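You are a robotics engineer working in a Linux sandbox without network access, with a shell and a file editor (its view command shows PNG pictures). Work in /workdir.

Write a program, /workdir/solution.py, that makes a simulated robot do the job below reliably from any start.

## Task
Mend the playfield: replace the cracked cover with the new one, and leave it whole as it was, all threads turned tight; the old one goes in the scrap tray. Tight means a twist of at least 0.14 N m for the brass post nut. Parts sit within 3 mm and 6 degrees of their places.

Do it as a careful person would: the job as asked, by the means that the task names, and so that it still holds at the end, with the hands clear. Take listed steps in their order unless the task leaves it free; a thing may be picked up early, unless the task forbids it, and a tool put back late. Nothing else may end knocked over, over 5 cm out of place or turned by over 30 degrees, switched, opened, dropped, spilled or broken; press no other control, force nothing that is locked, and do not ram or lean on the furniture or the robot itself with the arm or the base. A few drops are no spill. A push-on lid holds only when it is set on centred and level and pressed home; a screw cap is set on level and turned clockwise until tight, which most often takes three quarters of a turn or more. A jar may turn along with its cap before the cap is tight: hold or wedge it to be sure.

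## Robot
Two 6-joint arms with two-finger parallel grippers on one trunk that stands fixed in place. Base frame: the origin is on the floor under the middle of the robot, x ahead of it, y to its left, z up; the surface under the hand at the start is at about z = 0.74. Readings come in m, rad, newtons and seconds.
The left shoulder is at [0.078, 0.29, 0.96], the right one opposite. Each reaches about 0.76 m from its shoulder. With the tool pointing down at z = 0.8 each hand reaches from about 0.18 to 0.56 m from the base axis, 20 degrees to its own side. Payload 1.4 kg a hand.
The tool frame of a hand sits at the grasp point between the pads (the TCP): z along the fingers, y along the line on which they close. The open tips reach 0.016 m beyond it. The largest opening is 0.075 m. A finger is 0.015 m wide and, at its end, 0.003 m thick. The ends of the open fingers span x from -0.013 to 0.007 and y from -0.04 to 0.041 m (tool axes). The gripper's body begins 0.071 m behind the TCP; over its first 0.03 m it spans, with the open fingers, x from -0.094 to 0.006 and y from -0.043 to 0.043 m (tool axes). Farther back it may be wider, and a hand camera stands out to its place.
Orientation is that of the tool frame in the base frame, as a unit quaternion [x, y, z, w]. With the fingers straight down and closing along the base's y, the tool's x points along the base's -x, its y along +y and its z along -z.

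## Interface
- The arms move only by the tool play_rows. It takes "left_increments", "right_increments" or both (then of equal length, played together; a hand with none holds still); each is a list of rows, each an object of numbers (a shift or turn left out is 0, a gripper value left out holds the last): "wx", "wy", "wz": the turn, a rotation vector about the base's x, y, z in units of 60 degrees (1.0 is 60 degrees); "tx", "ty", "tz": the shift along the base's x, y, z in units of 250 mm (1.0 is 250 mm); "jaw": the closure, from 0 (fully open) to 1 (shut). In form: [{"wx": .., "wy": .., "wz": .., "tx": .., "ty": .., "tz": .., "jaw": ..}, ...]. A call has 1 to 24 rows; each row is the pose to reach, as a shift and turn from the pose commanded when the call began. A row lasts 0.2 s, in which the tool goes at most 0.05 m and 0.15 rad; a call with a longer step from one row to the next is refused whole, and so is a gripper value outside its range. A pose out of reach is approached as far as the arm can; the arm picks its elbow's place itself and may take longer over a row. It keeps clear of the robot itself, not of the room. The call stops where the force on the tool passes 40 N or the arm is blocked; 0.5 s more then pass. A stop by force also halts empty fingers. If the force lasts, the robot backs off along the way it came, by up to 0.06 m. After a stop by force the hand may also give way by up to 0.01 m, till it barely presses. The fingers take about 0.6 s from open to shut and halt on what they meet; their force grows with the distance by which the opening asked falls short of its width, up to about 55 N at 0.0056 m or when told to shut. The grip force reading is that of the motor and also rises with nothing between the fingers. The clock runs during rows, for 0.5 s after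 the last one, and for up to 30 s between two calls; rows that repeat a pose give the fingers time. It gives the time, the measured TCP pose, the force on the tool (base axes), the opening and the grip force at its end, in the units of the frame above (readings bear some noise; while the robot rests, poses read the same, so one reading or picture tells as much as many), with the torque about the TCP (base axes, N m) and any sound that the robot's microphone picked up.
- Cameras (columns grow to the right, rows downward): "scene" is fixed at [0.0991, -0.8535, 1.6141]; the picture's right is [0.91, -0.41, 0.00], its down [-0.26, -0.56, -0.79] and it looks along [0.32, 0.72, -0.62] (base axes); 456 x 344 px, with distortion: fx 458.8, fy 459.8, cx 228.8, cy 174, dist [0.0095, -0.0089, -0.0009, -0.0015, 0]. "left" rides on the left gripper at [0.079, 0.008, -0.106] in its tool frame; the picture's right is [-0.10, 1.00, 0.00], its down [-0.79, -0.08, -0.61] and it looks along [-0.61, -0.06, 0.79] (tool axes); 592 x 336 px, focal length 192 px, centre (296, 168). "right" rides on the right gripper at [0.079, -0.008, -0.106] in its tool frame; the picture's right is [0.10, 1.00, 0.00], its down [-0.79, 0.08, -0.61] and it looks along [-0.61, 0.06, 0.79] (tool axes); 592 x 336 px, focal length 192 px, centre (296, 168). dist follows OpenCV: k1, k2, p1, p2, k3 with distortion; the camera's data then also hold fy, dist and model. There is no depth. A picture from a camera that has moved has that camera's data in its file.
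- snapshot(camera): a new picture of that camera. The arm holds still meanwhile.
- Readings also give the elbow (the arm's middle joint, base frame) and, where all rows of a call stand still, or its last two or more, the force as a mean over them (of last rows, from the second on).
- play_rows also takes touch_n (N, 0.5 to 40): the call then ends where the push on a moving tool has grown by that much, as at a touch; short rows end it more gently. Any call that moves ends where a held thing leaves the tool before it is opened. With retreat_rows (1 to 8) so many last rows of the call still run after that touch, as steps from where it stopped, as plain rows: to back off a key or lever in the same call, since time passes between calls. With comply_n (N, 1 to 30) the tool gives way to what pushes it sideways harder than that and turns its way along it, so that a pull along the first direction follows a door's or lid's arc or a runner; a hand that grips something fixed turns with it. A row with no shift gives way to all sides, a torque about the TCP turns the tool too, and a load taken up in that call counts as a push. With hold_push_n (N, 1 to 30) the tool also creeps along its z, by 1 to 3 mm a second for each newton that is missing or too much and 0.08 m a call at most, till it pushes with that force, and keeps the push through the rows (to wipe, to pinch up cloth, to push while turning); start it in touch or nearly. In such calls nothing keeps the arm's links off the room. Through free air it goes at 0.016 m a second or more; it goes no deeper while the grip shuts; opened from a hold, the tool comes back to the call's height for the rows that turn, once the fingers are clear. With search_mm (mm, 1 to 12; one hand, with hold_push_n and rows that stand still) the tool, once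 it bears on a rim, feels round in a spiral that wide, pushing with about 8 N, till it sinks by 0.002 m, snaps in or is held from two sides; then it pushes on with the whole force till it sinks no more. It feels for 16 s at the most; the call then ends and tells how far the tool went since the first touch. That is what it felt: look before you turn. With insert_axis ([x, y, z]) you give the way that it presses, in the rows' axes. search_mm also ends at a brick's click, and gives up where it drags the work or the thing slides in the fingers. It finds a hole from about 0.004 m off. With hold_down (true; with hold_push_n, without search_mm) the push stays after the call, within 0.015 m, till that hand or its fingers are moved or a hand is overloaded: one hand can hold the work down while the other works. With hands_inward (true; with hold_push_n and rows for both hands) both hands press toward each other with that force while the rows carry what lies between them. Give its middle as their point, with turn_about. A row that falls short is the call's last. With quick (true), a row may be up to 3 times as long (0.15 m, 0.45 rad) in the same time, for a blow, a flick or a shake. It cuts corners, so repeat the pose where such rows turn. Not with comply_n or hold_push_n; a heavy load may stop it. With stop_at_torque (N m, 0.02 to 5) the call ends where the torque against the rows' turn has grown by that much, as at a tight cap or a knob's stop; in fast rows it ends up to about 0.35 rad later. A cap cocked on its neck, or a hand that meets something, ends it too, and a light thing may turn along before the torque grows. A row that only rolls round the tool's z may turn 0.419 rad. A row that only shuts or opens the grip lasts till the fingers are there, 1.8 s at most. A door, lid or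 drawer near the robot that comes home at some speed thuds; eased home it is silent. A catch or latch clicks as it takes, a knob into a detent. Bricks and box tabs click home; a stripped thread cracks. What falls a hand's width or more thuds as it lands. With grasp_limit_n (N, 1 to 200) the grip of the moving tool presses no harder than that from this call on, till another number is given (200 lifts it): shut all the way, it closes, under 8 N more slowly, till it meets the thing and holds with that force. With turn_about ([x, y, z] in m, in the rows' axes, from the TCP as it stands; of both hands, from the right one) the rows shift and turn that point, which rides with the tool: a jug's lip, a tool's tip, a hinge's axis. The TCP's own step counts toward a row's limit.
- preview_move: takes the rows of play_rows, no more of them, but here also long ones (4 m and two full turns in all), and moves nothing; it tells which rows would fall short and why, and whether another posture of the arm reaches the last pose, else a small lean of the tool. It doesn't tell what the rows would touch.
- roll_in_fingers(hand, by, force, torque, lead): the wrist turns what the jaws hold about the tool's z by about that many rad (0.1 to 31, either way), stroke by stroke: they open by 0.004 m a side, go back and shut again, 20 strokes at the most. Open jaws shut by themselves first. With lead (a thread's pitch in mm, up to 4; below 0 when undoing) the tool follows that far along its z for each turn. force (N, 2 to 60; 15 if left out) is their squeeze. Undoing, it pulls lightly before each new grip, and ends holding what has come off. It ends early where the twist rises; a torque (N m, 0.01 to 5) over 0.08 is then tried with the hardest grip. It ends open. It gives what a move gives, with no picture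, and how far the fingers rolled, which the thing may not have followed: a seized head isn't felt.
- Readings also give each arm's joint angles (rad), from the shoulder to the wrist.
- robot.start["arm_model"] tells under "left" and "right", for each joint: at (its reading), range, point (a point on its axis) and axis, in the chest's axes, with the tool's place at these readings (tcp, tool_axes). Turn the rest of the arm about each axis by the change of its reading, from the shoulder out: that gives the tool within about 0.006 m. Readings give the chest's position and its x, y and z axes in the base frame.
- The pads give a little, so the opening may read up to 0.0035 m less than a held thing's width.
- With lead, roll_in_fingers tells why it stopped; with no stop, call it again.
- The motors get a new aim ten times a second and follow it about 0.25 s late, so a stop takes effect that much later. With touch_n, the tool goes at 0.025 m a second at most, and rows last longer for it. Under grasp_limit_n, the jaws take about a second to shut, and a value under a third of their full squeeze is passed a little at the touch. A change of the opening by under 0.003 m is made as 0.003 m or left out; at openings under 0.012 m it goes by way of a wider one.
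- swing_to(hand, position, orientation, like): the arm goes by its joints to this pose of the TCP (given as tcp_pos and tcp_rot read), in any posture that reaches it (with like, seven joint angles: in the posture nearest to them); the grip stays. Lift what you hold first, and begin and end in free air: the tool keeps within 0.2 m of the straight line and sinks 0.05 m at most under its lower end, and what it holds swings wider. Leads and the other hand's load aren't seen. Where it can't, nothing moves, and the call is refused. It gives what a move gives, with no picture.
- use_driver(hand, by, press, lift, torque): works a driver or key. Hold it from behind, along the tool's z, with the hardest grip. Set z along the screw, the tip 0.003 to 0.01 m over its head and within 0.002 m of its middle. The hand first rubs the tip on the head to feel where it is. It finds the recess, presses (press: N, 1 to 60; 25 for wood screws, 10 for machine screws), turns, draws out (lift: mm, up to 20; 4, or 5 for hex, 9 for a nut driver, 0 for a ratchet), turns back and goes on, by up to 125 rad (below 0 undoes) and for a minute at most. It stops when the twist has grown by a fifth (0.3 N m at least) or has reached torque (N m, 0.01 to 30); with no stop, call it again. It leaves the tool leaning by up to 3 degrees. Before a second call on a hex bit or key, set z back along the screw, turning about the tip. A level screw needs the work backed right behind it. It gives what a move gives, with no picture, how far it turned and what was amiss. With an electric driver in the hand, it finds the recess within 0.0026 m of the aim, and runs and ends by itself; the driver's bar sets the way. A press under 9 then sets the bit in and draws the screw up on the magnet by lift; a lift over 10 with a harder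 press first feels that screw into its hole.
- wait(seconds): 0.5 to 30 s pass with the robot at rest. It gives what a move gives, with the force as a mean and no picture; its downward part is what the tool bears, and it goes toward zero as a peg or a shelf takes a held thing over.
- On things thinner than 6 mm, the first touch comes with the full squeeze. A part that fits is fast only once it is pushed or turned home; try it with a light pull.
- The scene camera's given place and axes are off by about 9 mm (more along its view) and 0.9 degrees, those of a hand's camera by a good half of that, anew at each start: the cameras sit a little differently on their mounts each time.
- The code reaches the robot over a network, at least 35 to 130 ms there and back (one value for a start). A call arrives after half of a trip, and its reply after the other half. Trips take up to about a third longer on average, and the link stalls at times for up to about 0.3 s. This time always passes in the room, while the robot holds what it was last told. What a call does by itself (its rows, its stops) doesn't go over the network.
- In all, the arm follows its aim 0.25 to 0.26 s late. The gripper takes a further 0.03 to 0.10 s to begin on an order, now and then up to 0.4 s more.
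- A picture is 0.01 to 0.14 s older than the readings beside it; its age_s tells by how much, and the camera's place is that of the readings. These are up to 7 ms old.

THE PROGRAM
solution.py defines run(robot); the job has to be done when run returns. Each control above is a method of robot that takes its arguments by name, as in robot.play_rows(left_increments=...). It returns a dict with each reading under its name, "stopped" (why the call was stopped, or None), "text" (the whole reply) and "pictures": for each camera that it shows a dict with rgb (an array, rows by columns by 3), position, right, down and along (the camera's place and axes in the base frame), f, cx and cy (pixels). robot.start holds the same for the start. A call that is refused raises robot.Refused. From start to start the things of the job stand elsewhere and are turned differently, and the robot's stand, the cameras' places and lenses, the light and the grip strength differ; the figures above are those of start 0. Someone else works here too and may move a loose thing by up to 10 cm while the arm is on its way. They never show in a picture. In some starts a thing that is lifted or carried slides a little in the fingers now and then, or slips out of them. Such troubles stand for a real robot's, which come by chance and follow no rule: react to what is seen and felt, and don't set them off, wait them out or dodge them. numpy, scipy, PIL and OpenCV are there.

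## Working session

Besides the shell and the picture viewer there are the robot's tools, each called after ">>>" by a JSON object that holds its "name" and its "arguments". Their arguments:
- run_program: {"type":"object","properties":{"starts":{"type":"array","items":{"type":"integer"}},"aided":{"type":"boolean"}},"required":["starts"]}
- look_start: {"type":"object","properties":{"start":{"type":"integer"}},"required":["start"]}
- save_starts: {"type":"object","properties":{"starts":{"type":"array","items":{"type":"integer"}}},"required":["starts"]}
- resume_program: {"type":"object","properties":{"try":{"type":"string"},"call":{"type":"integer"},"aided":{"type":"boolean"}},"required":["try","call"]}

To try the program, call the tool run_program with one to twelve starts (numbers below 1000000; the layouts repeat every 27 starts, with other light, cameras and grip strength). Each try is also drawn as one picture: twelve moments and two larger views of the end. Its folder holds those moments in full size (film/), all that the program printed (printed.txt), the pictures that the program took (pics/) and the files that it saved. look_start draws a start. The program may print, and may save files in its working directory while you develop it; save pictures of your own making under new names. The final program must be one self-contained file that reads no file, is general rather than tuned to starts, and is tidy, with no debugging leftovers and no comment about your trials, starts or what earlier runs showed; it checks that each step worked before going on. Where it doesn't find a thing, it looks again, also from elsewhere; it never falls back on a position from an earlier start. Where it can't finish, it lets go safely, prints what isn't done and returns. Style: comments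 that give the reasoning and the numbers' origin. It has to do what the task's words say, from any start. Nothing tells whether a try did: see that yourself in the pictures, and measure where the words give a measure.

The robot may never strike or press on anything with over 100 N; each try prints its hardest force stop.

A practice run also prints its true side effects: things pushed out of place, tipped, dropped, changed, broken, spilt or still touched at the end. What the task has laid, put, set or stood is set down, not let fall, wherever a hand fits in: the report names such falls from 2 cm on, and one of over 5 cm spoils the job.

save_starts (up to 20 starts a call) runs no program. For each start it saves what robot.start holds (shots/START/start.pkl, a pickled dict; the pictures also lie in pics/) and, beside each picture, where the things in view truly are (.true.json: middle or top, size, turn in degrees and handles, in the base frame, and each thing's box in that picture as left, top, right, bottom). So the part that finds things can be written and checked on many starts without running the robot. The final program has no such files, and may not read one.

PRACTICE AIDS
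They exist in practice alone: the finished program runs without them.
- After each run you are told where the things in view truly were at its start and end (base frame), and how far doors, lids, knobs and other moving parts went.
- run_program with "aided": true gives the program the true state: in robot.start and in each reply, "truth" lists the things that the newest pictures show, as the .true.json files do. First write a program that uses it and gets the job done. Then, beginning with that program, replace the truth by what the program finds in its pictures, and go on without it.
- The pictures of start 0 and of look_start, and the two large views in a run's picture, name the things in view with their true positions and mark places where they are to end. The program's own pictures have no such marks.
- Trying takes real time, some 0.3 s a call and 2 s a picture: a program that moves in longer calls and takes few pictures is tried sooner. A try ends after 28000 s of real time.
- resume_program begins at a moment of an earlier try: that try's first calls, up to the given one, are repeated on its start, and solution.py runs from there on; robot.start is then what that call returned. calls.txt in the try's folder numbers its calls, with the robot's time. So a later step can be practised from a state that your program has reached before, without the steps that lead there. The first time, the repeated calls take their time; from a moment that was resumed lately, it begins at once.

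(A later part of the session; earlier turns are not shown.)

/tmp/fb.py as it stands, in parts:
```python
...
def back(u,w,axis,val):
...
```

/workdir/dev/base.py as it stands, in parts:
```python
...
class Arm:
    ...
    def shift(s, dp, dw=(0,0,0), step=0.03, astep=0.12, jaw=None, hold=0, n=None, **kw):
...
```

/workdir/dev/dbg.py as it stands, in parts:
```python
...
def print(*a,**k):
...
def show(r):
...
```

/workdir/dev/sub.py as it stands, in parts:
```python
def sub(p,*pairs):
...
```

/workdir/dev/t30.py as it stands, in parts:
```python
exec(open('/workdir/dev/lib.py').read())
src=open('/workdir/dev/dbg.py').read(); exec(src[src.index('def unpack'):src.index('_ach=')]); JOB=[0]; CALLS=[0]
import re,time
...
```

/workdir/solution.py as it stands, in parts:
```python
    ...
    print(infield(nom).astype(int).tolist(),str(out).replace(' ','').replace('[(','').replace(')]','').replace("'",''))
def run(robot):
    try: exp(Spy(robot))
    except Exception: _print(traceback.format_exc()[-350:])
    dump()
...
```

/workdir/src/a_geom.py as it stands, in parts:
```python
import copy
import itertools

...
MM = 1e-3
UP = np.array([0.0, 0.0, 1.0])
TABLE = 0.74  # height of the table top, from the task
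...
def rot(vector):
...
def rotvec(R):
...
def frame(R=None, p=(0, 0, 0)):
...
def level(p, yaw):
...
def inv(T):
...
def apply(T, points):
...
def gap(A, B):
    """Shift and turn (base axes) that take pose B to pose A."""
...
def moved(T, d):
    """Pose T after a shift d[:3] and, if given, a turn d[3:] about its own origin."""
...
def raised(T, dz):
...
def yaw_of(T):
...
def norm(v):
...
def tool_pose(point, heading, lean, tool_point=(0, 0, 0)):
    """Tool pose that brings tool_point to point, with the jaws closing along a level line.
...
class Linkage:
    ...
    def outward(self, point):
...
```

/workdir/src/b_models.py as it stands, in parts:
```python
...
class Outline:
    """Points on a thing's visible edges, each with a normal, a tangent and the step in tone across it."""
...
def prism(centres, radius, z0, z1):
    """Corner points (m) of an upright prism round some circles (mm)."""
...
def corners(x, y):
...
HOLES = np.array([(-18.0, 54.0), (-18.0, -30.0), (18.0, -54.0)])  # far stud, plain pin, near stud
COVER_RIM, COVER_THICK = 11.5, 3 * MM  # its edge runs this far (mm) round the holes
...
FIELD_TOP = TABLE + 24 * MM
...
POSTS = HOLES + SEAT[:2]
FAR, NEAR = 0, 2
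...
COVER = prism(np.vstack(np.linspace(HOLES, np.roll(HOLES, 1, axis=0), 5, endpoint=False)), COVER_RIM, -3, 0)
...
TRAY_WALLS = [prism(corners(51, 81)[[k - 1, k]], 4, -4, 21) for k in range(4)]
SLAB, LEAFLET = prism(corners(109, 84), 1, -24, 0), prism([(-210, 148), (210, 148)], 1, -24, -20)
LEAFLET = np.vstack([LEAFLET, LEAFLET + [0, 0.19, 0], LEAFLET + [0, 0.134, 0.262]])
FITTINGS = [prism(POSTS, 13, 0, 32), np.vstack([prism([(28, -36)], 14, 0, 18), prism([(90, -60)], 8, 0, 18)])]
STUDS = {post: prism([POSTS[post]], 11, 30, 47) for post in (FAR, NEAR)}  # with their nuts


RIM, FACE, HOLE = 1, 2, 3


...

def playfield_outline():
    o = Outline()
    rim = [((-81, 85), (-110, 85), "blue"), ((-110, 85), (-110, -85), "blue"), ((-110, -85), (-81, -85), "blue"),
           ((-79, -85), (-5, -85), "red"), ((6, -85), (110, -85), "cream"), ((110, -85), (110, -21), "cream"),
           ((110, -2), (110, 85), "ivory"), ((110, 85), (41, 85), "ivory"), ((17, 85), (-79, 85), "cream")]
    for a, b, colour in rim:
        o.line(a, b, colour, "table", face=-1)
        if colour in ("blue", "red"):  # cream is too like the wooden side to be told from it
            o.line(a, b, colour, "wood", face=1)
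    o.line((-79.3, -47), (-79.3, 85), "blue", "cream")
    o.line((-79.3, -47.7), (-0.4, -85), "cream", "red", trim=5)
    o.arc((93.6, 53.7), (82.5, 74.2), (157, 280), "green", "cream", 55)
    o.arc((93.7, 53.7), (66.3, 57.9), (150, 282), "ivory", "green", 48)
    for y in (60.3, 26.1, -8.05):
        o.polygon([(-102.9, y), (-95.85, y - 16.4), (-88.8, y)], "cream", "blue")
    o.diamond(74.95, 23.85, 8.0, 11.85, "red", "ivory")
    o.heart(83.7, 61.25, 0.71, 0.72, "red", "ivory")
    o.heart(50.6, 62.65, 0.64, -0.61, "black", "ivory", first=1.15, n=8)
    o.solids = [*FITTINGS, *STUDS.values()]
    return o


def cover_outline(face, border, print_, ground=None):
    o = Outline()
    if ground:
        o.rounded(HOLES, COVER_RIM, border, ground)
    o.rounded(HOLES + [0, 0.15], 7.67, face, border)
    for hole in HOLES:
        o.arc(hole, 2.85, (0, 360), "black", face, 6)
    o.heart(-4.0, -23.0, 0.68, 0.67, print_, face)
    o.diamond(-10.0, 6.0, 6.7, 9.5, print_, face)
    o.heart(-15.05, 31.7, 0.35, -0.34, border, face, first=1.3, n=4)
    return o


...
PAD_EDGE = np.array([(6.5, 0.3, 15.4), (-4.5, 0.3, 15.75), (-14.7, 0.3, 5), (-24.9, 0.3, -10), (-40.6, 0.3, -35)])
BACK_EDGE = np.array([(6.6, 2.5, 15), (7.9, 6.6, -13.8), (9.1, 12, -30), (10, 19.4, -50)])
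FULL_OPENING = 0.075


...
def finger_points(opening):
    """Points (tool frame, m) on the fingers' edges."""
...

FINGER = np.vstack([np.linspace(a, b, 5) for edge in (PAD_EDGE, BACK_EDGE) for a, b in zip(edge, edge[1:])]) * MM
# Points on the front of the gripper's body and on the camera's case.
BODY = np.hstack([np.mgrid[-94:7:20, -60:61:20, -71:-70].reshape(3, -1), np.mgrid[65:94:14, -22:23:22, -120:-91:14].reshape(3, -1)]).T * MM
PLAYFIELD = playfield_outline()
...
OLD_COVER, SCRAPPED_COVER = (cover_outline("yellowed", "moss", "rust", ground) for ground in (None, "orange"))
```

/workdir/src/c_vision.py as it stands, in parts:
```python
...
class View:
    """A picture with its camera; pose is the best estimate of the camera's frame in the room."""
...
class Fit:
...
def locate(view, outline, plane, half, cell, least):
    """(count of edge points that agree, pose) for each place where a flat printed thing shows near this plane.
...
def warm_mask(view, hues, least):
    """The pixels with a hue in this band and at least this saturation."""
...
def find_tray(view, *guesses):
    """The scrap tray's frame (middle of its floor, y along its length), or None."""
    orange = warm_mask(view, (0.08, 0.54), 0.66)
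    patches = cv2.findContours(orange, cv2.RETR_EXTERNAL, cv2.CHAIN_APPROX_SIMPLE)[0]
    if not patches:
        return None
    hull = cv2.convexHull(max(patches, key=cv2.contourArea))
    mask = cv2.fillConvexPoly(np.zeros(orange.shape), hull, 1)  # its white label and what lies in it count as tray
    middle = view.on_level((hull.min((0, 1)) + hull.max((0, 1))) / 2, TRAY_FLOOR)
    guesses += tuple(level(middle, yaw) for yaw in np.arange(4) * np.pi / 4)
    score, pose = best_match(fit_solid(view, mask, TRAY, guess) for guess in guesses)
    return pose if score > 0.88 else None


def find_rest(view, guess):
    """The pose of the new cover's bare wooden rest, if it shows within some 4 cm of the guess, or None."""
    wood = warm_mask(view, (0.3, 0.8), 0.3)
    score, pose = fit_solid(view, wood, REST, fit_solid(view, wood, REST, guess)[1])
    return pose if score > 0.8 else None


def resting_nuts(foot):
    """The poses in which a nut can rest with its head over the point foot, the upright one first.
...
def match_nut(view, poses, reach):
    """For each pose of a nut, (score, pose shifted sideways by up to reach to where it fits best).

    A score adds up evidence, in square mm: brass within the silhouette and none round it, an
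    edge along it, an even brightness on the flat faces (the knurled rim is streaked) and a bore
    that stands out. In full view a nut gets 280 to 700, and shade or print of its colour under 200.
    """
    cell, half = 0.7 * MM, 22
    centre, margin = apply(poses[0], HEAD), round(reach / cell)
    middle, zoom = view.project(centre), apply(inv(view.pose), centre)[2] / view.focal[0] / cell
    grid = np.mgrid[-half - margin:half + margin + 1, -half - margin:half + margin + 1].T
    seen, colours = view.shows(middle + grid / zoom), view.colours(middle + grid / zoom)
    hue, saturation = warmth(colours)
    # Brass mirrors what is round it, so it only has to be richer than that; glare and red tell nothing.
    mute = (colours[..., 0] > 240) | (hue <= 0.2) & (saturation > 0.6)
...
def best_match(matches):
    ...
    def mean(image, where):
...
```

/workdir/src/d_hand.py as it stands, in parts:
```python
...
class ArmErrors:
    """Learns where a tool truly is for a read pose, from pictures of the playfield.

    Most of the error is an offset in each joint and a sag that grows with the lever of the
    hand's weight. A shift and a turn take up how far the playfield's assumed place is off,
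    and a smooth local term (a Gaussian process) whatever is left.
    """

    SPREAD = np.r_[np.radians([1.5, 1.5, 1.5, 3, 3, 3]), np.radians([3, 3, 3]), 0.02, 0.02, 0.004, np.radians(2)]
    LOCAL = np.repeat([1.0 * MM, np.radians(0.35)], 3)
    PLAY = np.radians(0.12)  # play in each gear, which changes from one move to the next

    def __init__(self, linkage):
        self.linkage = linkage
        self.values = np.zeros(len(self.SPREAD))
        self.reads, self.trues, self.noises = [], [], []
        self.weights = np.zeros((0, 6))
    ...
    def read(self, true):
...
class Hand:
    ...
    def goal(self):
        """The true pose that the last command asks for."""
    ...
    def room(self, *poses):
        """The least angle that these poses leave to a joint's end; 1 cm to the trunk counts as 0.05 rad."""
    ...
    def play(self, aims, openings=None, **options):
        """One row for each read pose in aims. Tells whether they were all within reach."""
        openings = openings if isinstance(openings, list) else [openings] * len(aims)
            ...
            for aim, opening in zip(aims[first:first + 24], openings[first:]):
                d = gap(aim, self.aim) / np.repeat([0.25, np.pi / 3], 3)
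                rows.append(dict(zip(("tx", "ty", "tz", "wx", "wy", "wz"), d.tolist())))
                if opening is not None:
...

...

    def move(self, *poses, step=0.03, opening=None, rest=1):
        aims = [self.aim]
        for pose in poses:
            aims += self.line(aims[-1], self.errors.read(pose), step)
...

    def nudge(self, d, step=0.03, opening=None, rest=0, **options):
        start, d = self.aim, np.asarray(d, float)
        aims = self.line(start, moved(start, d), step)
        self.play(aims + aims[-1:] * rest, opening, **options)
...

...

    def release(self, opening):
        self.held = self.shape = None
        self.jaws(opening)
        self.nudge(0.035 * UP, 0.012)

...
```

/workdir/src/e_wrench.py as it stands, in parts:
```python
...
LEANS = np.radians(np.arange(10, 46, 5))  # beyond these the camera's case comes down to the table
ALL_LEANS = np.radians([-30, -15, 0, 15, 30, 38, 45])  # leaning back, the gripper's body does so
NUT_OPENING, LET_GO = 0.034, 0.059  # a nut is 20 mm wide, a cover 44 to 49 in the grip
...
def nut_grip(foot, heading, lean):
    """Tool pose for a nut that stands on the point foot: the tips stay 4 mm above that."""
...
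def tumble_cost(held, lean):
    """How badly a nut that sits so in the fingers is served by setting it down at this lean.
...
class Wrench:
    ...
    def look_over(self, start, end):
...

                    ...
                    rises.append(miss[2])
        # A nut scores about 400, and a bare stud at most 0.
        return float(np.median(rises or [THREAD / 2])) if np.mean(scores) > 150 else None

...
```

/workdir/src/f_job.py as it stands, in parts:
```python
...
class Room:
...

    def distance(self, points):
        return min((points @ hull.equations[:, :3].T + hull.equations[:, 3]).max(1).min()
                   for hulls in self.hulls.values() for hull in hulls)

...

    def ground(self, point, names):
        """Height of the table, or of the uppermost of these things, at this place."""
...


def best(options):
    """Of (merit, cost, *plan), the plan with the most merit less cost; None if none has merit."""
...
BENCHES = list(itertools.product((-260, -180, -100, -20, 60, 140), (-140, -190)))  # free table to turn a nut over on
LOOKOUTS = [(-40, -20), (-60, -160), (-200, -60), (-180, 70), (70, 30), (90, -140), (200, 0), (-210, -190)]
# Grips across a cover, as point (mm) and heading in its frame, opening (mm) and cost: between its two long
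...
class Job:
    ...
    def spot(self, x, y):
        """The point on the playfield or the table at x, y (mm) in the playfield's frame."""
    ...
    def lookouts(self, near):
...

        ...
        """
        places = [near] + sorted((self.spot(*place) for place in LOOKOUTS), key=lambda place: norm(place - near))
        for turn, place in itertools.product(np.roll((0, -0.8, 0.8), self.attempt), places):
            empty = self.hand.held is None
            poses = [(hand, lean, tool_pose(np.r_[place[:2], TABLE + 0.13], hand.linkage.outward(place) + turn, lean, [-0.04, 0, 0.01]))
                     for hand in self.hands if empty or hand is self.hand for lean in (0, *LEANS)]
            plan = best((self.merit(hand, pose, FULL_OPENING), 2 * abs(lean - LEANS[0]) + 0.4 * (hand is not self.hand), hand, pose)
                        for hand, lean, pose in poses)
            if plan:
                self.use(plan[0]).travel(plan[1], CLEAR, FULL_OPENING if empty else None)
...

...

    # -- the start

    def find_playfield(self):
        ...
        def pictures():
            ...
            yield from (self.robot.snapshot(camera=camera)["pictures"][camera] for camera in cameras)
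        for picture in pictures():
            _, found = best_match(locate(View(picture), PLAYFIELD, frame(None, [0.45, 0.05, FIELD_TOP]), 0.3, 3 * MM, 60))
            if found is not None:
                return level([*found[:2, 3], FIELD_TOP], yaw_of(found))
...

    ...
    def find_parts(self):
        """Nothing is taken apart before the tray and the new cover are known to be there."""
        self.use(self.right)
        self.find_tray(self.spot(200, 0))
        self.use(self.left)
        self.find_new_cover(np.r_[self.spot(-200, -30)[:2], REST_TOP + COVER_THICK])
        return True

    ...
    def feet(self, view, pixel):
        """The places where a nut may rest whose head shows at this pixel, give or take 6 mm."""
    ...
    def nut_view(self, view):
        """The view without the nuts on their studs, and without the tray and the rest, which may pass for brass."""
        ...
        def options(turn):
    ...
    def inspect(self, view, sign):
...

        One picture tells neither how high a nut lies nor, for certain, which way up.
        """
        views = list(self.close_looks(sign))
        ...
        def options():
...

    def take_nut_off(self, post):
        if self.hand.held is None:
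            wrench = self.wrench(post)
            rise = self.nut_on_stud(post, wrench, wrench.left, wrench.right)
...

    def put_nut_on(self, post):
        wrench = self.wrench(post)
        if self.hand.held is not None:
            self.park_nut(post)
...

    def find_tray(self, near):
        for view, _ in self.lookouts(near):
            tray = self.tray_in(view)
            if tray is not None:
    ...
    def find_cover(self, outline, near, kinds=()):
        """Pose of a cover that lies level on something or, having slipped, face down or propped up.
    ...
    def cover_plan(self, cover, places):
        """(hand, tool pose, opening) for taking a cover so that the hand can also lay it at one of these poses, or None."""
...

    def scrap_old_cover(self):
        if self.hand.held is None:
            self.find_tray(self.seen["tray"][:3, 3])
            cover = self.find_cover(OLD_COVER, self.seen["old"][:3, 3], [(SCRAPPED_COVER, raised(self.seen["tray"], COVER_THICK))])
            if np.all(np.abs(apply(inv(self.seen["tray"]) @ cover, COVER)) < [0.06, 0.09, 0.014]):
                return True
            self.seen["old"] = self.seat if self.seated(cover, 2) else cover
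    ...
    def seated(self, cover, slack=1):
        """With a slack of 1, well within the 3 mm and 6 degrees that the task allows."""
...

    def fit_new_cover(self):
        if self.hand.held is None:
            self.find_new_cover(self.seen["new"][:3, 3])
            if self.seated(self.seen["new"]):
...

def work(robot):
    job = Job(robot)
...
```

>>> {"name": "run_program", "arguments": {"starts": [324,325,327,330,331,334,336], "aided": true}}

```text
start 324: the program ran to its end; ended at 729 s after 348 calls; force stops 0; side effects: none; picture: runs/034_start324/film.png
truly, at the start (base frame, m): new cover middle [0.388, 0.198, 0.755], turned -79.0 degrees; brass post nut middle [0.543, 0.084, 0.803], turned -78.0 degrees; brass post nut middle [0.445, 0.027, 0.803], turned -78.0 degrees; cracked cover middle [0.494, 0.056, 0.794], turned -78.0 degrees; scrap top [0.535, -0.176, 0.744], turned -78.0 degrees; cover rest middle [0.38, 0.202, 0.747], turned -79.0 degrees; scrap tray middle [0.535, -0.176, 0.752], turned -78.0 degrees
truly, at the end (base frame, m): new cover middle [0.348, 0.251, 0.755], turned -52.0 degrees; brass post nut middle [0.543, 0.084, 0.803], turned -78.0 degrees; brass post nut middle [0.445, 0.027, 0.803], turned -78.0 degrees; cracked cover middle [0.494, 0.056, 0.794], turned -78.0 degrees; cover rest middle [0.334, 0.256, 0.747], turned -52.0 degrees; long shooter spring middle [0.573, -0.434, 0.784], turned -78.0 degrees; short barrel spring middle [0.583, -0.482, 0.759], turned -78.0 degrees; spring peg block middle [0.583, -0.482, 0.75], turned -78.0 degrees; playfield leaflet middle [0.734, 0.069, 0.873], turned -78.0 degrees; shooter rod middle [0.621, -0.669, 0.841], turned -78.0 degrees; scrap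 tray middle [0.535, -0.176, 0.752], turned -78.0 degrees
[348] [-250, -95, -7] [[-126,-47,-22],5,7,w49,r31,[-136,-66,-23],0,0,w31,r51,[-173,-51,-18],21,1,w49,r7,[-168,-55,-23],0,2,w38,r4,[-182,-56,-18],22,1,w32,r16]

start 325: the program ran to its end; ended at 365 s after 176 calls; force stops 0; side effects: none; picture: runs/034_start325/film.png
truly, at the start (base frame, m): new cover middle [0.487, 0.285, 0.755], turned -48.0 degrees; brass post nut middle [0.508, 0.119, 0.803], turned -78.0 degrees; brass post nut middle [0.409, 0.062, 0.803], turned -78.0 degrees; cracked cover middle [0.459, 0.091, 0.794], turned -78.0 degrees; scrap top [0.5, -0.14, 0.744], turned -78.0 degrees; cover rest middle [0.478, 0.284, 0.747], turned -48.0 degrees; scrap tray middle [0.5, -0.14, 0.752], turned -78.0 degrees; playfield leaflet middle [0.698, 0.104, 0.873], turned -78.0 degrees
truly, at the end (base frame, m): new cover middle [0.485, 0.284, 0.755], turned -52.0 degrees; brass post nut middle [0.508, 0.119, 0.803], turned -78.0 degrees; brass post nut middle [0.409, 0.062, 0.803], turned -78.0 degrees; cracked cover middle [0.459, 0.091, 0.794], turned -78.0 degrees; cover rest middle [0.476, 0.286, 0.747], turned -50.0 degrees; playfield leaflet middle [0.698, 0.104, 0.873], turned -78.0 degrees; long shooter spring middle [0.538, -0.398, 0.784], turned -78.0 degrees; short barrel spring middle [0.548, -0.447, 0.759], turned -78.0 degrees; spring peg block middle [0.548, -0.447, 0.75], turned -78.0 degrees; shooter rod middle [0.586, -0.633, 0.841], turned -78.0 degrees
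[176] [-221, 71, -7] [[-140,53,-19],19,0,w38,r3,[-176,54,-9],0,0,w32,r0,[-172,61,-9],0,0,w49,r0,[-163,45,-10],11,0,w49,r2,[-139,51,-23],0,0,w32,r3]

start 327: the program ran to its end; ended at 358 s after 191 calls; force stops 0; side effects: none; picture: runs/034_start327/film.png
truly, at the start (base frame, m): new cover middle [0.491, 0.381, 0.755], turned -66.0 degrees; brass post nut middle [0.543, 0.226, 0.803], turned -78.0 degrees; brass post nut middle [0.445, 0.169, 0.803], turned -78.0 degrees; cracked cover middle [0.494, 0.197, 0.794], turned -78.0 degrees; scrap top [0.535, -0.034, 0.744], turned -78.0 degrees; cover rest middle [0.482, 0.384, 0.747], turned -66.0 degrees; scrap tray middle [0.535, -0.034, 0.752], turned -78.0 degrees
truly, at the end (base frame, m): new cover middle [0.491, 0.382, 0.755], turned -67.0 degrees; brass post nut middle [0.543, 0.226, 0.803], turned -78.0 degrees; brass post nut middle [0.445, 0.169, 0.803], turned -78.0 degrees; cracked cover middle [0.494, 0.197, 0.794], turned -78.0 degrees; scrap top [0.535, -0.034, 0.744], turned -78.0 degrees; cover rest middle [0.481, 0.384, 0.747], turned -67.0 degrees; playfield leaflet middle [0.734, 0.211, 0.873], turned -78.0 degrees; brass shooter collar middle [0.593, -0.39, 0.755], turned -78.0 degrees; short barrel spring middle [0.583, -0.341, 0.759], turned -78.0 degrees; long shooter spring middle [0.573, -0.292, 0.784], turned -78.0 degrees; spring peg block middle [0.583, -0.341, 0.75], turned -78.0 degrees; scrap tray middle [0.535, -0.034, 0.752], turned -78.0 degrees
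[191] [-217, 40, -7] [[-145,35,-19],19,0,w43,r2,[-141,16,-23],0,0,w38,r0,[-202,38,-9],0,0,w44,r0,[-149,31,-19],19,0,w43,r0,[-149,38,-19],19,0,w43,r1]

start 330: the program ran to its end; ended at 343 s after 179 calls; force stops 0; side effects: none; picture: runs/034_start330/film.png
truly, at the start (base frame, m): new cover middle [0.381, 0.187, 0.755], turned -101.0 degrees; brass post nut middle [0.508, 0.049, 0.803], turned -78.0 degrees; brass post nut middle [0.409, -0.008, 0.803], turned -78.0 degrees; cracked cover middle [0.459, 0.02, 0.794], turned -78.0 degrees; scrap top [0.5, -0.211, 0.744], turned -78.0 degrees; cover rest middle [0.375, 0.195, 0.747], turned -101.0 degrees; scrap tray middle [0.5, -0.211, 0.752], turned -78.0 degrees; playfield leaflet middle [0.698, 0.034, 0.873], turned -78.0 degrees; long shooter spring middle [0.538, -0.469, 0.784], turned -78.0 degrees
truly, at the end (base frame, m): new cover middle [0.388, 0.214, 0.755], turned -101.0 degrees; brass post nut middle [0.508, 0.049, 0.803], turned -78.0 degrees; brass post nut middle [0.409, -0.008, 0.803], turned -78.0 degrees; cracked cover middle [0.459, 0.02, 0.794], turned -78.0 degrees; scrap top [0.5, -0.211, 0.744], turned -78.0 degrees; cover rest middle [0.381, 0.225, 0.747], turned -100.0 degrees; long shooter spring middle [0.538, -0.469, 0.784], turned -78.0 degrees; playfield leaflet middle [0.698, 0.034, 0.873], turned -78.0 degrees; short barrel spring middle [0.548, -0.518, 0.759], turned -78.0 degrees; spring peg block middle [0.548, -0.518, 0.75], turned -78.0 degrees; brass shooter collar middle [0.558, -0.567, 0.755], turned -78.0 degrees; scrap tray middle [0.5, -0.211, 0.752], turned -78.0 degrees; shooter rod middle [0.586, -0.704, 0.841], turned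 -78.0 degrees
[179] [-232, -30, -7] [[-145,-15,-19],20,0,w31,r1,[-143,-18,-23],0,0,w32,r8,[-153,-14,-19],20,0,w31,r0,[-155,-23,-19],17,0,w43,r11,[-196,-21,-9],0,0,w32,r0]

start 331: the program ran to its end; ended at 416 s after 208 calls; force stops 0; side effects: none; picture: runs/034_start331/film.png
truly, at the start (base frame, m): new cover middle [0.328, 0.283, 0.755], turned -71.0 degrees; brass post nut middle [0.508, 0.19, 0.803], turned -78.0 degrees; brass post nut middle [0.409, 0.133, 0.803], turned -78.0 degrees; cracked cover middle [0.459, 0.162, 0.794], turned -78.0 degrees; scrap top [0.5, -0.07, 0.744], turned -78.0 degrees; cover rest middle [0.32, 0.287, 0.747], turned -71.0 degrees; scrap tray middle [0.5, -0.07, 0.752], turned -78.0 degrees
truly, at the end (base frame, m): new cover middle [0.312, 0.314, 0.755], turned -63.0 degrees; brass post nut middle [0.508, 0.19, 0.803], turned -78.0 degrees; brass post nut middle [0.409, 0.133, 0.803], turned -78.0 degrees; cracked cover middle [0.459, 0.162, 0.794], turned -78.0 degrees; scrap top [0.5, -0.07, 0.744], turned -78.0 degrees; cover rest middle [0.302, 0.318, 0.747], turned -62.0 degrees; long shooter spring middle [0.538, -0.327, 0.784], turned -78.0 degrees; brass shooter collar middle [0.558, -0.425, 0.755], turned -78.0 degrees; short barrel spring middle [0.548, -0.376, 0.759], turned -78.0 degrees; shooter rod middle [0.586, -0.563, 0.841], turned -78.0 degrees; spring peg block middle [0.548, -0.376, 0.75], turned -78.0 degrees; playfield leaflet middle [0.698, 0.175, 0.873], turned -78.0 degrees; scrap tray middle [0.5, -0.07, 0.752], turned -78.0 degrees
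[208] [-215, -106, -7] [[-127,-59,-18],22,1,w37,r18,[-158,-70,-18],23,1,w31,r7,real,[-143,-64,-23],0,0,w31,r3,[-152,-68,-19],20,0,w32,r1,[-159,-68,-21],5,0,w32,r9]

start 334: the program ran to its end; ended at 442 s after 229 calls; force stops 0; side effects: none; picture: runs/034_start334/film.png
truly, at the start (base frame, m): new cover middle [0.518, 0.351, 0.755], turned -56.0 degrees; brass post nut middle [0.579, 0.19, 0.803], turned -78.0 degrees; brass post nut middle [0.48, 0.133, 0.803], turned -78.0 degrees; cracked cover middle [0.529, 0.162, 0.794], turned -78.0 degrees; scrap top [0.571, -0.07, 0.744], turned -78.0 degrees; cover rest middle [0.509, 0.353, 0.747], turned -56.0 degrees; scrap tray middle [0.571, -0.07, 0.752], turned -78.0 degrees
truly, at the end (base frame, m): new cover middle [0.518, 0.359, 0.755], turned -66.0 degrees; brass post nut middle [0.579, 0.19, 0.803], turned -78.0 degrees; brass post nut middle [0.48, 0.133, 0.803], turned -78.0 degrees; cracked cover middle [0.529, 0.162, 0.794], turned -78.0 degrees; scrap top [0.571, -0.07, 0.744], turned -78.0 degrees; cover rest middle [0.507, 0.364, 0.747], turned -66.0 degrees; playfield leaflet middle [0.769, 0.175, 0.873], turned -78.0 degrees; long shooter spring middle [0.608, -0.327, 0.784], turned -78.0 degrees; short barrel spring middle [0.618, -0.376, 0.759], turned -78.0 degrees; brass shooter collar middle [0.628, -0.425, 0.755], turned -78.0 degrees; spring peg block middle [0.618, -0.376, 0.75], turned -78.0 degrees
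[229] [-233, 34, -7] [[-158,36,-18],22,0,w43,r2,[-158,32,-18],22,0,w44,r0,[-157,33,-19],20,0,w37,r1,[-155,38,-19],18,3,w36,r10,[-164,28,-19],18,0,w37,r0]

start 336: the program ran to its end; ended at 472 s after 236 calls; force stops 0; side effects: none; picture: runs/034_start336/film.png
truly, at the start (base frame, m): new cover middle [0.421, 0.263, 0.755], turned -75.0 degrees; brass post nut middle [0.508, 0.119, 0.803], turned -78.0 degrees; brass post nut middle [0.409, 0.062, 0.803], turned -78.0 degrees; cracked cover middle [0.459, 0.091, 0.794], turned -78.0 degrees; scrap top [0.5, -0.14, 0.744], turned -78.0 degrees; cover rest middle [0.412, 0.267, 0.747], turned -75.0 degrees; scrap tray middle [0.5, -0.14, 0.752], turned -78.0 degrees; playfield leaflet middle [0.698, 0.104, 0.873], turned -78.0 degrees
truly, at the end (base frame, m): new cover middle [0.394, 0.277, 0.755], turned -100.0 degrees; brass post nut middle [0.508, 0.119, 0.803], turned -78.0 degrees; brass post nut middle [0.409, 0.062, 0.803], turned -78.0 degrees; cracked cover middle [0.459, 0.091, 0.794], turned -78.0 degrees; scrap top [0.5, -0.14, 0.744], turned -78.0 degrees; cover rest middle [0.387, 0.285, 0.747], turned -99.0 degrees; playfield leaflet middle [0.698, 0.104, 0.873], turned -78.0 degrees; long shooter spring middle [0.538, -0.398, 0.784], turned -78.0 degrees; short barrel spring middle [0.548, -0.447, 0.759], turned -78.0 degrees; brass shooter collar middle [0.558, -0.496, 0.755], turned -78.0 degrees; spring peg block middle [0.548, -0.447, 0.75], turned -78.0 degrees; shooter rod middle [0.586, -0.633, 0.841], turned -78.0 degrees; scrap tray middle [0.5, -0.14, 0.752], turned -78.0 degrees
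[236] [-230, -21, -7] [[-136,-4,-23],0,0,w38,r1,[-133,1,-23],0,0,w32,r0,[-144,6,-23],0,2,w32,r5,[-147,2,-23],0,0,w31,r29,[-152,1,-19],20,1,w32,r11]
```

```bash
cd /workdir; cp -r src old/src_034; cat dev/unused.py; cat src/[a-y]_*.py > /tmp/all.py; python3 dev/unused.py /tmp/all.py; awk 'length>120' /tmp/all.py | wc -l; awk 'length>130' /tmp/all.py | wc -l; python3 -m pyflakes /tmp/all.py 2>&1 | head
```

```text
import ast,sys,re,collections
src=open(sys.argv[1]).read(); T=ast.parse(src)
defs=[]
for n in ast.walk(T):
    if isinstance(n,(ast.FunctionDef,ast.ClassDef)): defs.append(n.name)
for n in T.body:
    if isinstance(n,ast.Assign):
        for t in n.targets: defs+=[x.id for x in ast.walk(t) if isinstance(x,ast.Name)]
    if isinstance(n,(ast.Import,ast.ImportFrom)): defs+=[(a.asname or a.name) for a in n.names]
use=collections.Counter()
for n in ast.walk(T):
    if isinstance(n,ast.Name) and isinstance(n.ctx,ast.Load): use[n.id]+=1
    if isinstance(n,ast.Attribute) and isinstance(n.ctx,ast.Load): use[n.attr]+=1
print('unused:',[d for d in defs if not use[d] and not d.startswith('__')])
st={n.attr for n in ast.walk(T) if isinstance(n,ast.Attribute) and isinstance(n.ctx,ast.Store)}
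print('attrs never read:',[a for a in st if not use[a]])
for f in ast.walk(T):
    if isinstance(f,ast.FunctionDef):
        L={n.id for n in ast.walk(f) if isinstance(n,ast.Name) and isinstance(n.ctx,ast.Load)}
        S={n.id for n in ast.walk(f) if isinstance(n,ast.Name) and isinstance(n.ctx,ast.Store)}|{a.arg for a in f.args.args}
        u=[x for x in S-L if x not in('_','self')]
        if u: print(f.name,u)
print('long lines',[(i+1,len(l)) for i,l in enumerate(src.split('\n')) if len(l)>130])
unused: ['work']
attrs never read: []
long lines [(351, 139), (733, 132), (1328, 136), (1330, 132), (1541, 131), (1672, 136), (1722, 132), (1810, 131)]
30
8
python3.13: No module named pyflakes
```

```bash
cd /workdir; grep -nE '^.{121,}$' src/*.py | cut -c1-190
```

```text
src/b_models.py:198:BODY = np.hstack([np.mgrid[-94:7:20, -60:61:20, -71:-70].reshape(3, -1), np.mgrid[65:94:14, -22:23:22, -120:-91:14].reshape(3, -1)]).T * MM
src/c_vision.py:141:            d = np.linalg.solve(information, J.T @ (weight * residual) + prior @ np.r_[back[:3, 3], rotvec(back[:3, :3])])
src/c_vision.py:323:        core, body, halo = (cv2.blur(np.float32(labels > 0), (k, k)) > least for k, least in ((3, 0.99), (3, 0.01), (9, 0.01)))
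src/c_vision.py:377:    weights = np.clip(dot[peak] + 0.4 * contrast[peak] - dot, 0, None) * (np.linalg.norm(middles - middles[peak], axis=-1) < 3 * MM)
src/d_hand.py:93:        return frame(Rotation.from_quat(self.reply[self.side + "_tcp_rot"]).as_matrix(), self.reply[self.side + "_tcp_pos"])
src/d_hand.py:106:        """How far the tool is from its command: some 2 mm in free air, and 1 mm more for each 3 N that it presses with."""
src/f_job.py:99:        """(cost, heading, lean) for a hand at this point, these headings included: steep and straight ahead costs least."""
src/f_job.py:103:        return [(0.5 * abs(lean - LEANS[0]) + 0.15 * abs(turn - liked) + 0.3 * (hand is not self.hand), out + turn, lean)
src/f_job.py:114:            poses = [(hand, lean, tool_pose(np.r_[place[:2], TABLE + 0.13], hand.linkage.outward(place) + turn, lean, [-0.04, 0, 0.01]))
src/f_job.py:116:            plan = best((self.merit(hand, pose, FULL_OPENING), 2 * abs(lean - LEANS[0]) + 0.4 * (hand is not self.hand), hand, pose)
src/f_job.py:177:            _, found = best_match(locate(View(picture), PLAYFIELD, frame(None, [0.45, 0.05, FIELD_TOP]), 0.3, 3 * MM, 60))
src/f_job.py:231:        """Where a picture suggests the head of a loose nut, the likeliest first. Wood and shade are seldom as rich as brass."""
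src/f_job.py:233:        signs = [best_match(match for foot in self.feet(view, pixel) for match in match_nut(view, resting_nuts(foot)[::3], 0.01))
src/f_job.py:288:                    cost += 100 * short + 4 * abs(held[1, 2]) + min(tumble_cost(held, after) for after in [lean, *ALL_LEANS[1:]])
src/f_job.py:326:                        merit = min(self.merit(hand, nut_grip(foot, heading, each), NUT_OPENING) for each in [lean, *again])
src/f_job.py:327:                        yield merit, cost + tumble_cost(hand.held, lean) + 8 * norm(foot - hand.goal()[:3, 3]), foot, heading, lean
src/f_job.py:458:            _, cover = best_match((count, pose) for kind in [*kinds, *planes] for count, pose in locate(view, *kind, 0.14, 1.4 * MM, 40)
src/f_job.py:466:        """Also notes its rest, which lies hidden under it at first; once the cover is off, all of the rest is in the way."""
src/f_job.py:472:        elif "rest" in self.seen and not self.seated(cover):  # the rest is light, and a falling cover may have shifted it
src/f_job.py:481:        The tips reach 5.5 mm below its underside, or just press on the ground; with under 3 mm they can ride up over it.
src/f_job.py:485:            middle, across = apply(cover, np.r_[point, -1.5] * MM), cover[:3, :3] @ rot(np.radians(heading + turn) * UP)[:, 1]
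src/f_job.py:491:                tips = [finger[finger[:, 2].argmin()] for finger in np.split(apply(grip, finger_points(opening * MM)), 2)]
src/f_job.py:497:        """(hand, tool pose, opening) for taking a cover so that the hand can also lay it at one of these poses, or None."""
src/f_job.py:502:                    merit = min(merit, max((self.merit(hand, place @ inv(cover) @ grip, LET_GO) for place in places), default=0))
src/f_job.py:508:        poses = [level(self.spot(*place) + COVER_THICK * UP, yaw_of(self.field) + turn) for place in BENCHES for turn in (0, 1, -1)]
src/f_job.py:510:        return [pose for pose in poses if self.room.distance(apply(pose, COVER)) > 0.016 and self.cover_plan(pose, places)]
src/f_job.py:514:        middle, edges = apply(cover, np.r_[HOLES.mean(0), 0] * MM), apply(raised(cover, 4 * MM), COVER[len(COVER) // 2:])
src/f_job.py:525:                    yield min(self.merit(hand, T, 0) for T in (grip, moved(grip, shift))), cost - gain, hand, grip, shift
src/f_job.py:590:        return [self.seen["tray"] @ level([0, 0, COVER_THICK + 7.5 * MM], yaw) @ way_up @ frame(None, [6 * MM, along, 0])
src/f_job.py:596:            cover = self.find_cover(OLD_COVER, self.seen["old"][:3, 3], [(SCRAPPED_COVER, raised(self.seen["tray"], COVER_THICK))])
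```

```bash
cd /workdir; cat > /tmp/ed.py <<'E'
exec(open('/workdir/dev/sub.py').read())
sub('src/a_geom.py',
('import copy\n','''"""Replaces the cracked cover of a pinball playfield.

The two brass nuts are turned off and parked, the old cover goes into the scrap tray, the new
one goes over the studs, and the nuts are turned on again till they are tight.

The arms' readings are millimetres and degrees off, which is too much for a thread. But the playfield
is fixed and richly printed, so each hand's camera measures its own pose against it, and every
fine move is steered by such pictures. Lengths are in m and angles in rad unless marked otherwise.
"""
import copy
'''))
sub('src/b_models.py',
('''BODY = np.hstack([np.mgrid[-94:7:20, -60:61:20, -71:-70].reshape(3, -1), np.mgrid[65:94:14, -22:23:22, -120:-91:14].reshape(3, -1)]).T * MM
''','''BODY = np.hstack([np.mgrid[-94:7:20, -60:61:20, -71:-70].reshape(3, -1),
                  np.mgrid[65:94:14, -22:23:22, -120:-91:14].reshape(3, -1)]).T * MM
'''),
('''SLAB, LEAFLET = prism(corners(109, 84), 1, -24, 0), prism([(-210, 148), (210, 148)], 1, -24, -20)
LEAFLET = np.vstack([LEAFLET, LEAFLET + [0, 0.19, 0], LEAFLET + [0, 0.134, 0.262]])
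''','''# In the playfield's frame: its slab, the leaflet that stands behind it, the posts with their rubber, and the flipper.
SLAB = prism(corners(109, 84), 1, -24, 0)
LEAFLET = np.vstack([prism([(-210, y), (210, y)], 1, z - 4, z) for y, z in ((148, -20), (338, -20), (282, 242))])
'''),
('''STUDS = {post: prism([POSTS[post]], 11, 30, 47) for post in (FAR, NEAR)}  # with their nuts


RIM, FACE, HOLE = 1, 2, 3
''','''STUDS = {post: prism([POSTS[post]], 11, 30, 47) for post in (FAR, NEAR)}  # with their nuts
RIM, FACE, HOLE = 1, 2, 3  # the kinds of surface on a nut
'''),
('''def playfield_outline():
    o = Outline()
''','''def playfield_outline():
    """Its rim, the coloured bands, the green ring and the card suits."""
    o = Outline()
'''),
('''def cover_outline(face, border, print_, ground=None):
''','''def cover_outline(face, border, print_, ground=None):
    """A cover in these colours; its outer edge counts only where the ground's colour is known."""
'''),
('''FULL_OPENING = 0.075
''','''FINGER = np.vstack([np.linspace(a, b, 5) for edge in (PAD_EDGE, BACK_EDGE) for a, b in zip(edge, edge[1:])]) * MM
FULL_OPENING = 0.075  # from the task
'''),
('''FINGER = np.vstack([np.linspace(a, b, 5) for edge in (PAD_EDGE, BACK_EDGE) for a, b in zip(edge, edge[1:])]) * MM
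# Points on the front''','''# Points on the front'''))
sub('src/c_vision.py',
('''            d = np.linalg.solve(information, J.T @ (weight * residual) + prior @ np.r_[back[:3, 3], rotvec(back[:3, :3])])
''','''            pull = J.T @ (weight * residual) + prior @ np.r_[back[:3, 3], rotvec(back[:3, :3])]
            d = np.linalg.solve(information, pull)
'''),
('''        core, body, halo = (cv2.blur(np.float32(labels > 0), (k, k)) > least for k, least in ((3, 0.99), (3, 0.01), (9, 0.01)))
''','''        core, body, halo = (cv2.blur(np.float32(labels > 0), (size, size)) > share
                            for size, share in ((3, 0.99), (3, 0.01), (9, 0.01)))
'''),
('''    weights = np.clip(dot[peak] + 0.4 * contrast[peak] - dot, 0, None) * (np.linalg.norm(middles - middles[peak], axis=-1) < 3 * MM)
''','''    weights = np.clip(dot[peak] + 0.4 * contrast[peak] - dot, 0, None)
    weights *= np.linalg.norm(middles - middles[peak], axis=-1) < 3 * MM
'''),
('''    that stands out. In full view a nut gets 280 to 700, and shade or print of its colour under 200.
''','''    that stands out. So a nut in full view earns at least its side's area, 20 x 14 = 280.
'''),
('''    orange = warm_mask(view, (0.08, 0.54), 0.66)
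''','''    orange = warm_mask(view, (0.08, 0.54), 0.66)  # between the playfield's red and the brass, and richer than wood
'''),
('''    wood = warm_mask(view, (0.3, 0.8), 0.3)
''','''    wood = warm_mask(view, (0.3, 0.8), 0.3)  # the table round it is a cold grey
'''))
sub('src/d_hand.py',
('''        return frame(Rotation.from_quat(self.reply[self.side + "_tcp_rot"]).as_matrix(), self.reply[self.side + "_tcp_pos"])
''','''        R = Rotation.from_quat(self.reply[self.side + "_tcp_rot"]).as_matrix()
        return frame(R, self.reply[self.side + "_tcp_pos"])
'''),
('''        """How far the tool is from its command: some 2 mm in free air, and 1 mm more for each 3 N that it presses with."""''',
 '''        """How far the tool is from its command: some 2 mm in free air, and 1 mm more for each 3 N of push."""'''),
('''    SPREAD = np.r_[''','''    # How large each may be: 2 to 6 degrees at the tool in all, and 2 cm for the scene camera (from the task).
    SPREAD = np.r_['''),
('''                d = gap(aim, self.aim) / np.repeat([0.25, np.pi / 3], 3)
''','''                d = gap(aim, self.aim) / np.repeat([0.25, np.pi / 3], 3)  # the rows' units
'''),
('''    def move(self, *poses, step=0.03, opening=None, rest=1):
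''','''    def move(self, *poses, step=0.03, opening=None, rest=1):
        """Goes through these poses in straight lines; rest more rows let the arm settle at the last."""
'''),
('''    def nudge(self, d, step=0.03, opening=None, rest=0, **options):
''','''    def nudge(self, d, step=0.03, opening=None, rest=0, **options):
        """Shifts, and perhaps turns, the command by d."""
'''),
('''    def release(self, opening):
''','''    def release(self, opening):
        """Opens, and rises till the tips are well above a nut."""
'''))
sub('src/e_wrench.py',
('''        # A nut scores about 400, and a bare stud at most 0.
''','''        # About half of what a nut earns (see match_nut); a bare stud has no brass to show.
'''))
sub('src/f_job.py',
('''    def ground(self, point, names):''','''    def ground(self, point, names):'''),
('''    def distance(self, points):
''','''    def distance(self, points):
        """The least distance from these points to any of the solids; below 0 inside one."""
'''),
('''LOOKOUTS = [(-40, -20),''','''# With a picture some 30 cm across, these cover all of the table that the arms reach round the playfield.
LOOKOUTS = [(-40, -20),'''),
('''        """(cost, heading, lean) for a hand at this point, these headings included: steep and straight ahead costs least."""
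''','''        """(cost, heading, lean) for a hand at this point, these headings included.

        Steep and straight ahead costs least at first; later tries prefer a side, for a new view.
        """
'''),
('''        return [(0.5 * abs(lean - LEANS[0]) + 0.15 * abs(turn - liked) + 0.3 * (hand is not self.hand), out + turn, lean)
                for turn in turns for lean in leans]
''','''        change = 0.3 * (hand is not self.hand)
        return [(0.5 * abs(lean - LEANS[0]) + 0.15 * abs(turn - liked) + change, out + turn, lean)
                for turn in turns for lean in leans]
'''),
('''        places = [near] + sorted((self.spot(*place) for place in LOOKOUTS), key=lambda place: norm(place - near))
        for turn, place in itertools.product(np.roll((0, -0.8, 0.8), self.attempt), places):
            empty = self.hand.held is None
            poses = [(hand, lean, tool_pose(np.r_[place[:2], TABLE + 0.13], hand.linkage.outward(place) + turn, lean, [-0.04, 0, 0.01]))
                     for hand in self.hands if empty or hand is self.hand for lean in (0, *LEANS)]
            plan = best((self.merit(hand, pose, FULL_OPENING), 2 * abs(lean - LEANS[0]) + 0.4 * (hand is not self.hand), hand, pose)
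                        for hand, lean, pose in poses)
''','''        def options(hands, above, turn):
            for hand, lean in itertools.product(hands, (0, *LEANS)):
                pose = tool_pose(above, hand.linkage.outward(above) + turn, lean, [-0.04, 0, 0.01])
                cost = 2 * abs(lean - LEANS[0]) + 0.4 * (hand is not self.hand)
                yield self.merit(hand, pose, FULL_OPENING), cost, hand, pose
        places = [near] + sorted((self.spot(*place) for place in LOOKOUTS), key=lambda place: norm(place - near))
        for turn, place in itertools.product(np.roll((0, -0.8, 0.8), self.attempt), places):
            empty = self.hand.held is None
            plan = best(options(self.hands if empty else [self.hand], np.r_[place[:2], TABLE + 0.13], turn))
'''),
('''    # -- the start
''','''    # -- first looks
'''),
('''        for picture in pictures():
            _, found = best_match(locate(View(picture), PLAYFIELD, frame(None, [0.45, 0.05, FIELD_TOP]), 0.3, 3 * MM, 60))
''','''        middle = frame(None, [0.45, 0.05, FIELD_TOP])  # 0.3 m round this takes in all that the arms can work on
        for picture in pictures():
            _, found = best_match(locate(View(picture), PLAYFIELD, middle, 0.3, 3 * MM, 60))
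'''),
('''        """Nothing is taken apart before the tray and the new cover are known to be there."""
''','''        """Nothing is taken apart before the tray and the new cover are known to be there.

        Each hand begins its search on its own side of the playfield.
        """
'''),
('''        """Where a picture suggests the head of a loose nut, the likeliest first. Wood and shade are seldom as rich as brass."""
        view = self.nut_view(view)
        signs = [best_match(match for foot in self.feet(view, pixel) for match in match_nut(view, resting_nuts(foot)[::3], 0.01))
''','''        """Where a picture suggests the head of a loose nut, the likeliest first.

        Wood and shade are seldom as rich as brass. Close looks follow, so 60 % of a nut's score will do.
        """
        view = self.nut_view(view)
        signs = [best_match(match for foot in self.feet(view, pixel)
                            for match in match_nut(view, resting_nuts(foot)[::3], 0.01))
'''),
('''        One picture tells neither how high a nut lies nor, for certain, which way up.
''','''        One picture tells neither how high a nut lies nor, for certain, which way up. The views
        have to agree on 80 % of a nut's score, and on a little less with each failed try.
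'''),
('''                    cost += 100 * short + 4 * abs(held[1, 2]) + min(tumble_cost(held, after) for after in [lean, *ALL_LEANS[1:]])
''','''                    cost += 100 * short + 4 * abs(held[1, 2])
                    cost += min(tumble_cost(held, after) for after in [lean, *ALL_LEANS[1:]])
'''),
('''                        merit = min(self.merit(hand, nut_grip(foot, heading, each), NUT_OPENING) for each in [lean, *again])
                        yield merit, cost + tumble_cost(hand.held, lean) + 8 * norm(foot - hand.goal()[:3, 3]), foot, heading, lean
''','''                        grips = [nut_grip(foot, heading, each) for each in [lean, *again]]
                        cost += tumble_cost(hand.held, lean) + 8 * norm(foot - hand.goal()[:3, 3])
                        yield min(self.merit(hand, grip, NUT_OPENING) for grip in grips), cost, foot, heading, lean
'''),
('''            _, cover = best_match((count, pose) for kind in [*kinds, *planes] for count, pose in locate(view, *kind, 0.14, 1.4 * MM, 40)
                                  if self.within''','''            matches = (match for kind in [*kinds, *planes] for match in locate(view, *kind, 0.14, 1.4 * MM, 40))
            _, cover = best_match((count, pose) for count, pose in matches
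                                  if self.within'''),
('''        """Also notes its rest, which lies hidden under it at first; once the cover is off, all of the rest is in the way."""
''','''        """Also notes its rest, which lies hidden under it at first and is light enough for a falling cover to shift."""
'''),
('''not self.seated(cover):  # the rest is light, and a falling cover may have shifted it
''','''not self.seated(cover):
'''),
('''        The tips reach 5.5 mm below its underside, or just press on the ground; with under 3 mm they can ride up over it.
        The jaws follow a slope by half at most, or the ground under the lower finger would lift the upper one off.
''','''        The tips reach 5.5 mm below its underside, so as not to ride up over it, or just press on the ground.
        The jaws follow a slope by half at most, or the ground under the lower finger would lift the upper one off.
'''),
('''            middle, across = apply(cover, np.r_[point, -1.5] * MM), cover[:3, :3] @ rot(np.radians(heading + turn) * UP)[:, 1]
''','''            middle = apply(cover, np.r_[point, -1.5] * MM)
            across = cover[:3, :3] @ rot(np.radians(heading + turn) * UP)[:, 1]
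'''),
('''                tips = [finger[finger[:, 2].argmin()] for finger in np.split(apply(grip, finger_points(opening * MM)), 2)]
''','''                fingers = np.split(apply(grip, finger_points(opening * MM)), 2)
                tips = [finger[finger[:, 2].argmin()] for finger in fingers]
'''),
('''        """(hand, tool pose, opening) for taking a cover so that the hand can also lay it at one of these poses, or None."""''',
 '''        """(hand, tool pose, opening) for a grip that can also lay the cover at one of these poses, or None."""'''),
('''                    merit = min(merit, max((self.merit(hand, place @ inv(cover) @ grip, LET_GO) for place in places), default=0))
''','''                    ends = (self.merit(hand, place @ inv(cover) @ grip, LET_GO) for place in places)
                    merit = min(merit, max(ends, default=0))
'''),
('''        poses = [level(self.spot(*place) + COVER_THICK * UP, yaw_of(self.field) + turn) for place in BENCHES for turn in (0, 1, -1)]
''','''        poses = [level(self.spot(*place) + COVER_THICK * UP, yaw_of(self.field) + turn)
                 for place in BENCHES for turn in (0, 1, -1)]
'''),
('''        return [pose for pose in poses if self.room.distance(apply(pose, COVER)) > 0.016 and self.cover_plan(pose, places)]
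''','''        return [pose for pose in poses
                if self.room.distance(apply(pose, COVER)) > 0.016 and self.cover_plan(pose, places)]
'''),
('''        middle, edges = apply(cover, np.r_[HOLES.mean(0), 0] * MM), apply(raised(cover, 4 * MM), COVER[len(COVER) // 2:])
''','''        middle = apply(cover, np.r_[HOLES.mean(0), 0] * MM)
        edges = apply(raised(cover, 4 * MM), COVER[len(COVER) // 2:])  # its top edge, lifted clear of what it lies on
'''),
('''                    yield min(self.merit(hand, T, 0) for T in (grip, moved(grip, shift))), cost - gain, hand, grip, shift
''','''                    merit = min(self.merit(hand, T, 0) for T in (grip, moved(grip, shift)))
                    yield merit, cost - gain, hand, grip, shift
'''),
('''        return [self.seen["tray"] @ level([0, 0, COVER_THICK + 7.5 * MM], yaw) @ way_up @ frame(None, [6 * MM, along, 0])
''','''        middle = raised(self.seen["tray"], COVER_THICK + 7.5 * MM)
        return [middle @ frame(rot(yaw * UP)) @ way_up @ frame(None, [6 * MM, along, 0])
'''),
('''            cover = self.find_cover(OLD_COVER, self.seen["old"][:3, 3], [(SCRAPPED_COVER, raised(self.seen["tray"], COVER_THICK))])
''','''            scrapped = SCRAPPED_COVER, raised(self.seen["tray"], COVER_THICK)
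            cover = self.find_cover(OLD_COVER, self.seen["old"][:3, 3], [scrapped])
'''),
('''COVER)) < [0.06, 0.09, 0.014]):
''','''COVER)) < [0.06, 0.09, 0.014]):  # within its walls
'''),
('''    def take_nut_off(self, post):
''','''    def take_nut_off(self, post):
        """Done when the nut shows upright on a parking place."""
'''),
('''    def put_nut_on(self, post):
''','''    def put_nut_on(self, post):
        """Done when the nut has been seen to run down its stud and has been felt to be tight."""
'''),
('''    def scrap_old_cover(self):
''','''    def scrap_old_cover(self):
        """Done when a picture shows the old cover lying in the tray."""
'''),
('''    def fit_new_cover(self):
''','''    def fit_new_cover(self):
        """Done when a picture, taken with the fingers off it, shows the new cover on its seat."""
'''),
('''    def find_tray(self, near):
''','''    def find_tray(self, near):
        """Looks for the tray, and notes its walls as in the way."""
'''),
('def work(robot):','def run(robot):'))
s=open('/workdir/src/f_job.py').read().rstrip('\n')+'\n'; open('/workdir/src/f_job.py','w').write(s)
s=open('/workdir/dev/dbg.py').read()
open('/workdir/dev/dbg.py','w').write('work=run\n'+s)
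E
python3 /tmp/ed.py; cat > mkfinal.sh <<'E'
#!/bin/bash
cat src/[a-y]_*.py > solution.py; python3 -m py_compile solution.py; python3 dev/unused.py solution.py
E
chmod +x mkfinal.sh; ./mkfinal.sh; grep -nE '^.{121,}$' solution.py | cut -c1-140; wc solution.py
python3 - <<'E'
import glob,numpy as np
a={};b={}
exec(''.join(open(f).read() for f in sorted(glob.glob('/workdir/old/src_034/[a-y]_*.py'))),a)
exec(open('/workdir/solution.py').read(),b)
for k,v in a.items():
    if isinstance(v,np.ndarray) and not np.allclose(v,b[k]): print('differs',k)
print('ok')
E
grep -n -B3 -A2 '^# -----' solution.py | head -70
```

```text
unused: ['run']
attrs never read: []
long lines []
  1951  13193 100373 solution.py
ok
26-    """A step went amiss; another try may mend it."""
27-
28-
29:# ---------------------------------------------------------------- poses (4 x 4 matrices)
30-
31-def rot(vector):
--
100-    return frame(R, np.asarray(point, float) - R @ np.asarray(tool_point, float))
101-
102-
103:# ---------------------------------------------------------------- arm kinematics
104-
105-class Linkage:
--
160-        return np.vstack([np.cross(axes, T[:3, 3] - points).T, axes.T])
161-
162-
163:# ---------------------------------------------------------------- what the things look like
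164-# Shapes are in mm, measured from close pictures of the parts. Only the ratio of the two
165-# colours at an edge is used, which shade and colour cast leave as it is.
--
365-OLD_COVER, SCRAPPED_COVER = (cover_outline("yellowed", "moss", "rust", ground) for ground in (None, "orange"))
366-
367-
368:# ---------------------------------------------------------------- finding things in pictures
369-
370-class View:
--
748-    return (middles * weights[..., None]).sum((0, 1)) / weights.sum()
749-
750-
751:# ---------------------------------------------------------------- the hands
752-
753-def trunk_gap(T):
--
1034-        return view
1035-
1036-
1037:# ---------------------------------------------------------------- gripping and turning a nut
1038-
1039-PAD = np.array([0, 0, 10 * MM])  # the spot between the pads that takes things, 5.6 mm short of the tips
--
1231-            heading = self.right
1232-        raise Failed("a nut does not get tight")
1233-
1234:# ---------------------------------------------------------------- what is in the way
1235-
1236-class Room:
--
1265-    return max(options, key=lambda option: option[0] - option[1])[2:] if options else None
1266-
1267-
1268:# ---------------------------------------------------------------- the job
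1269-
1270-# Places in the playfield's frame (mm). The nuts wait on its blue and red corners, a short
```

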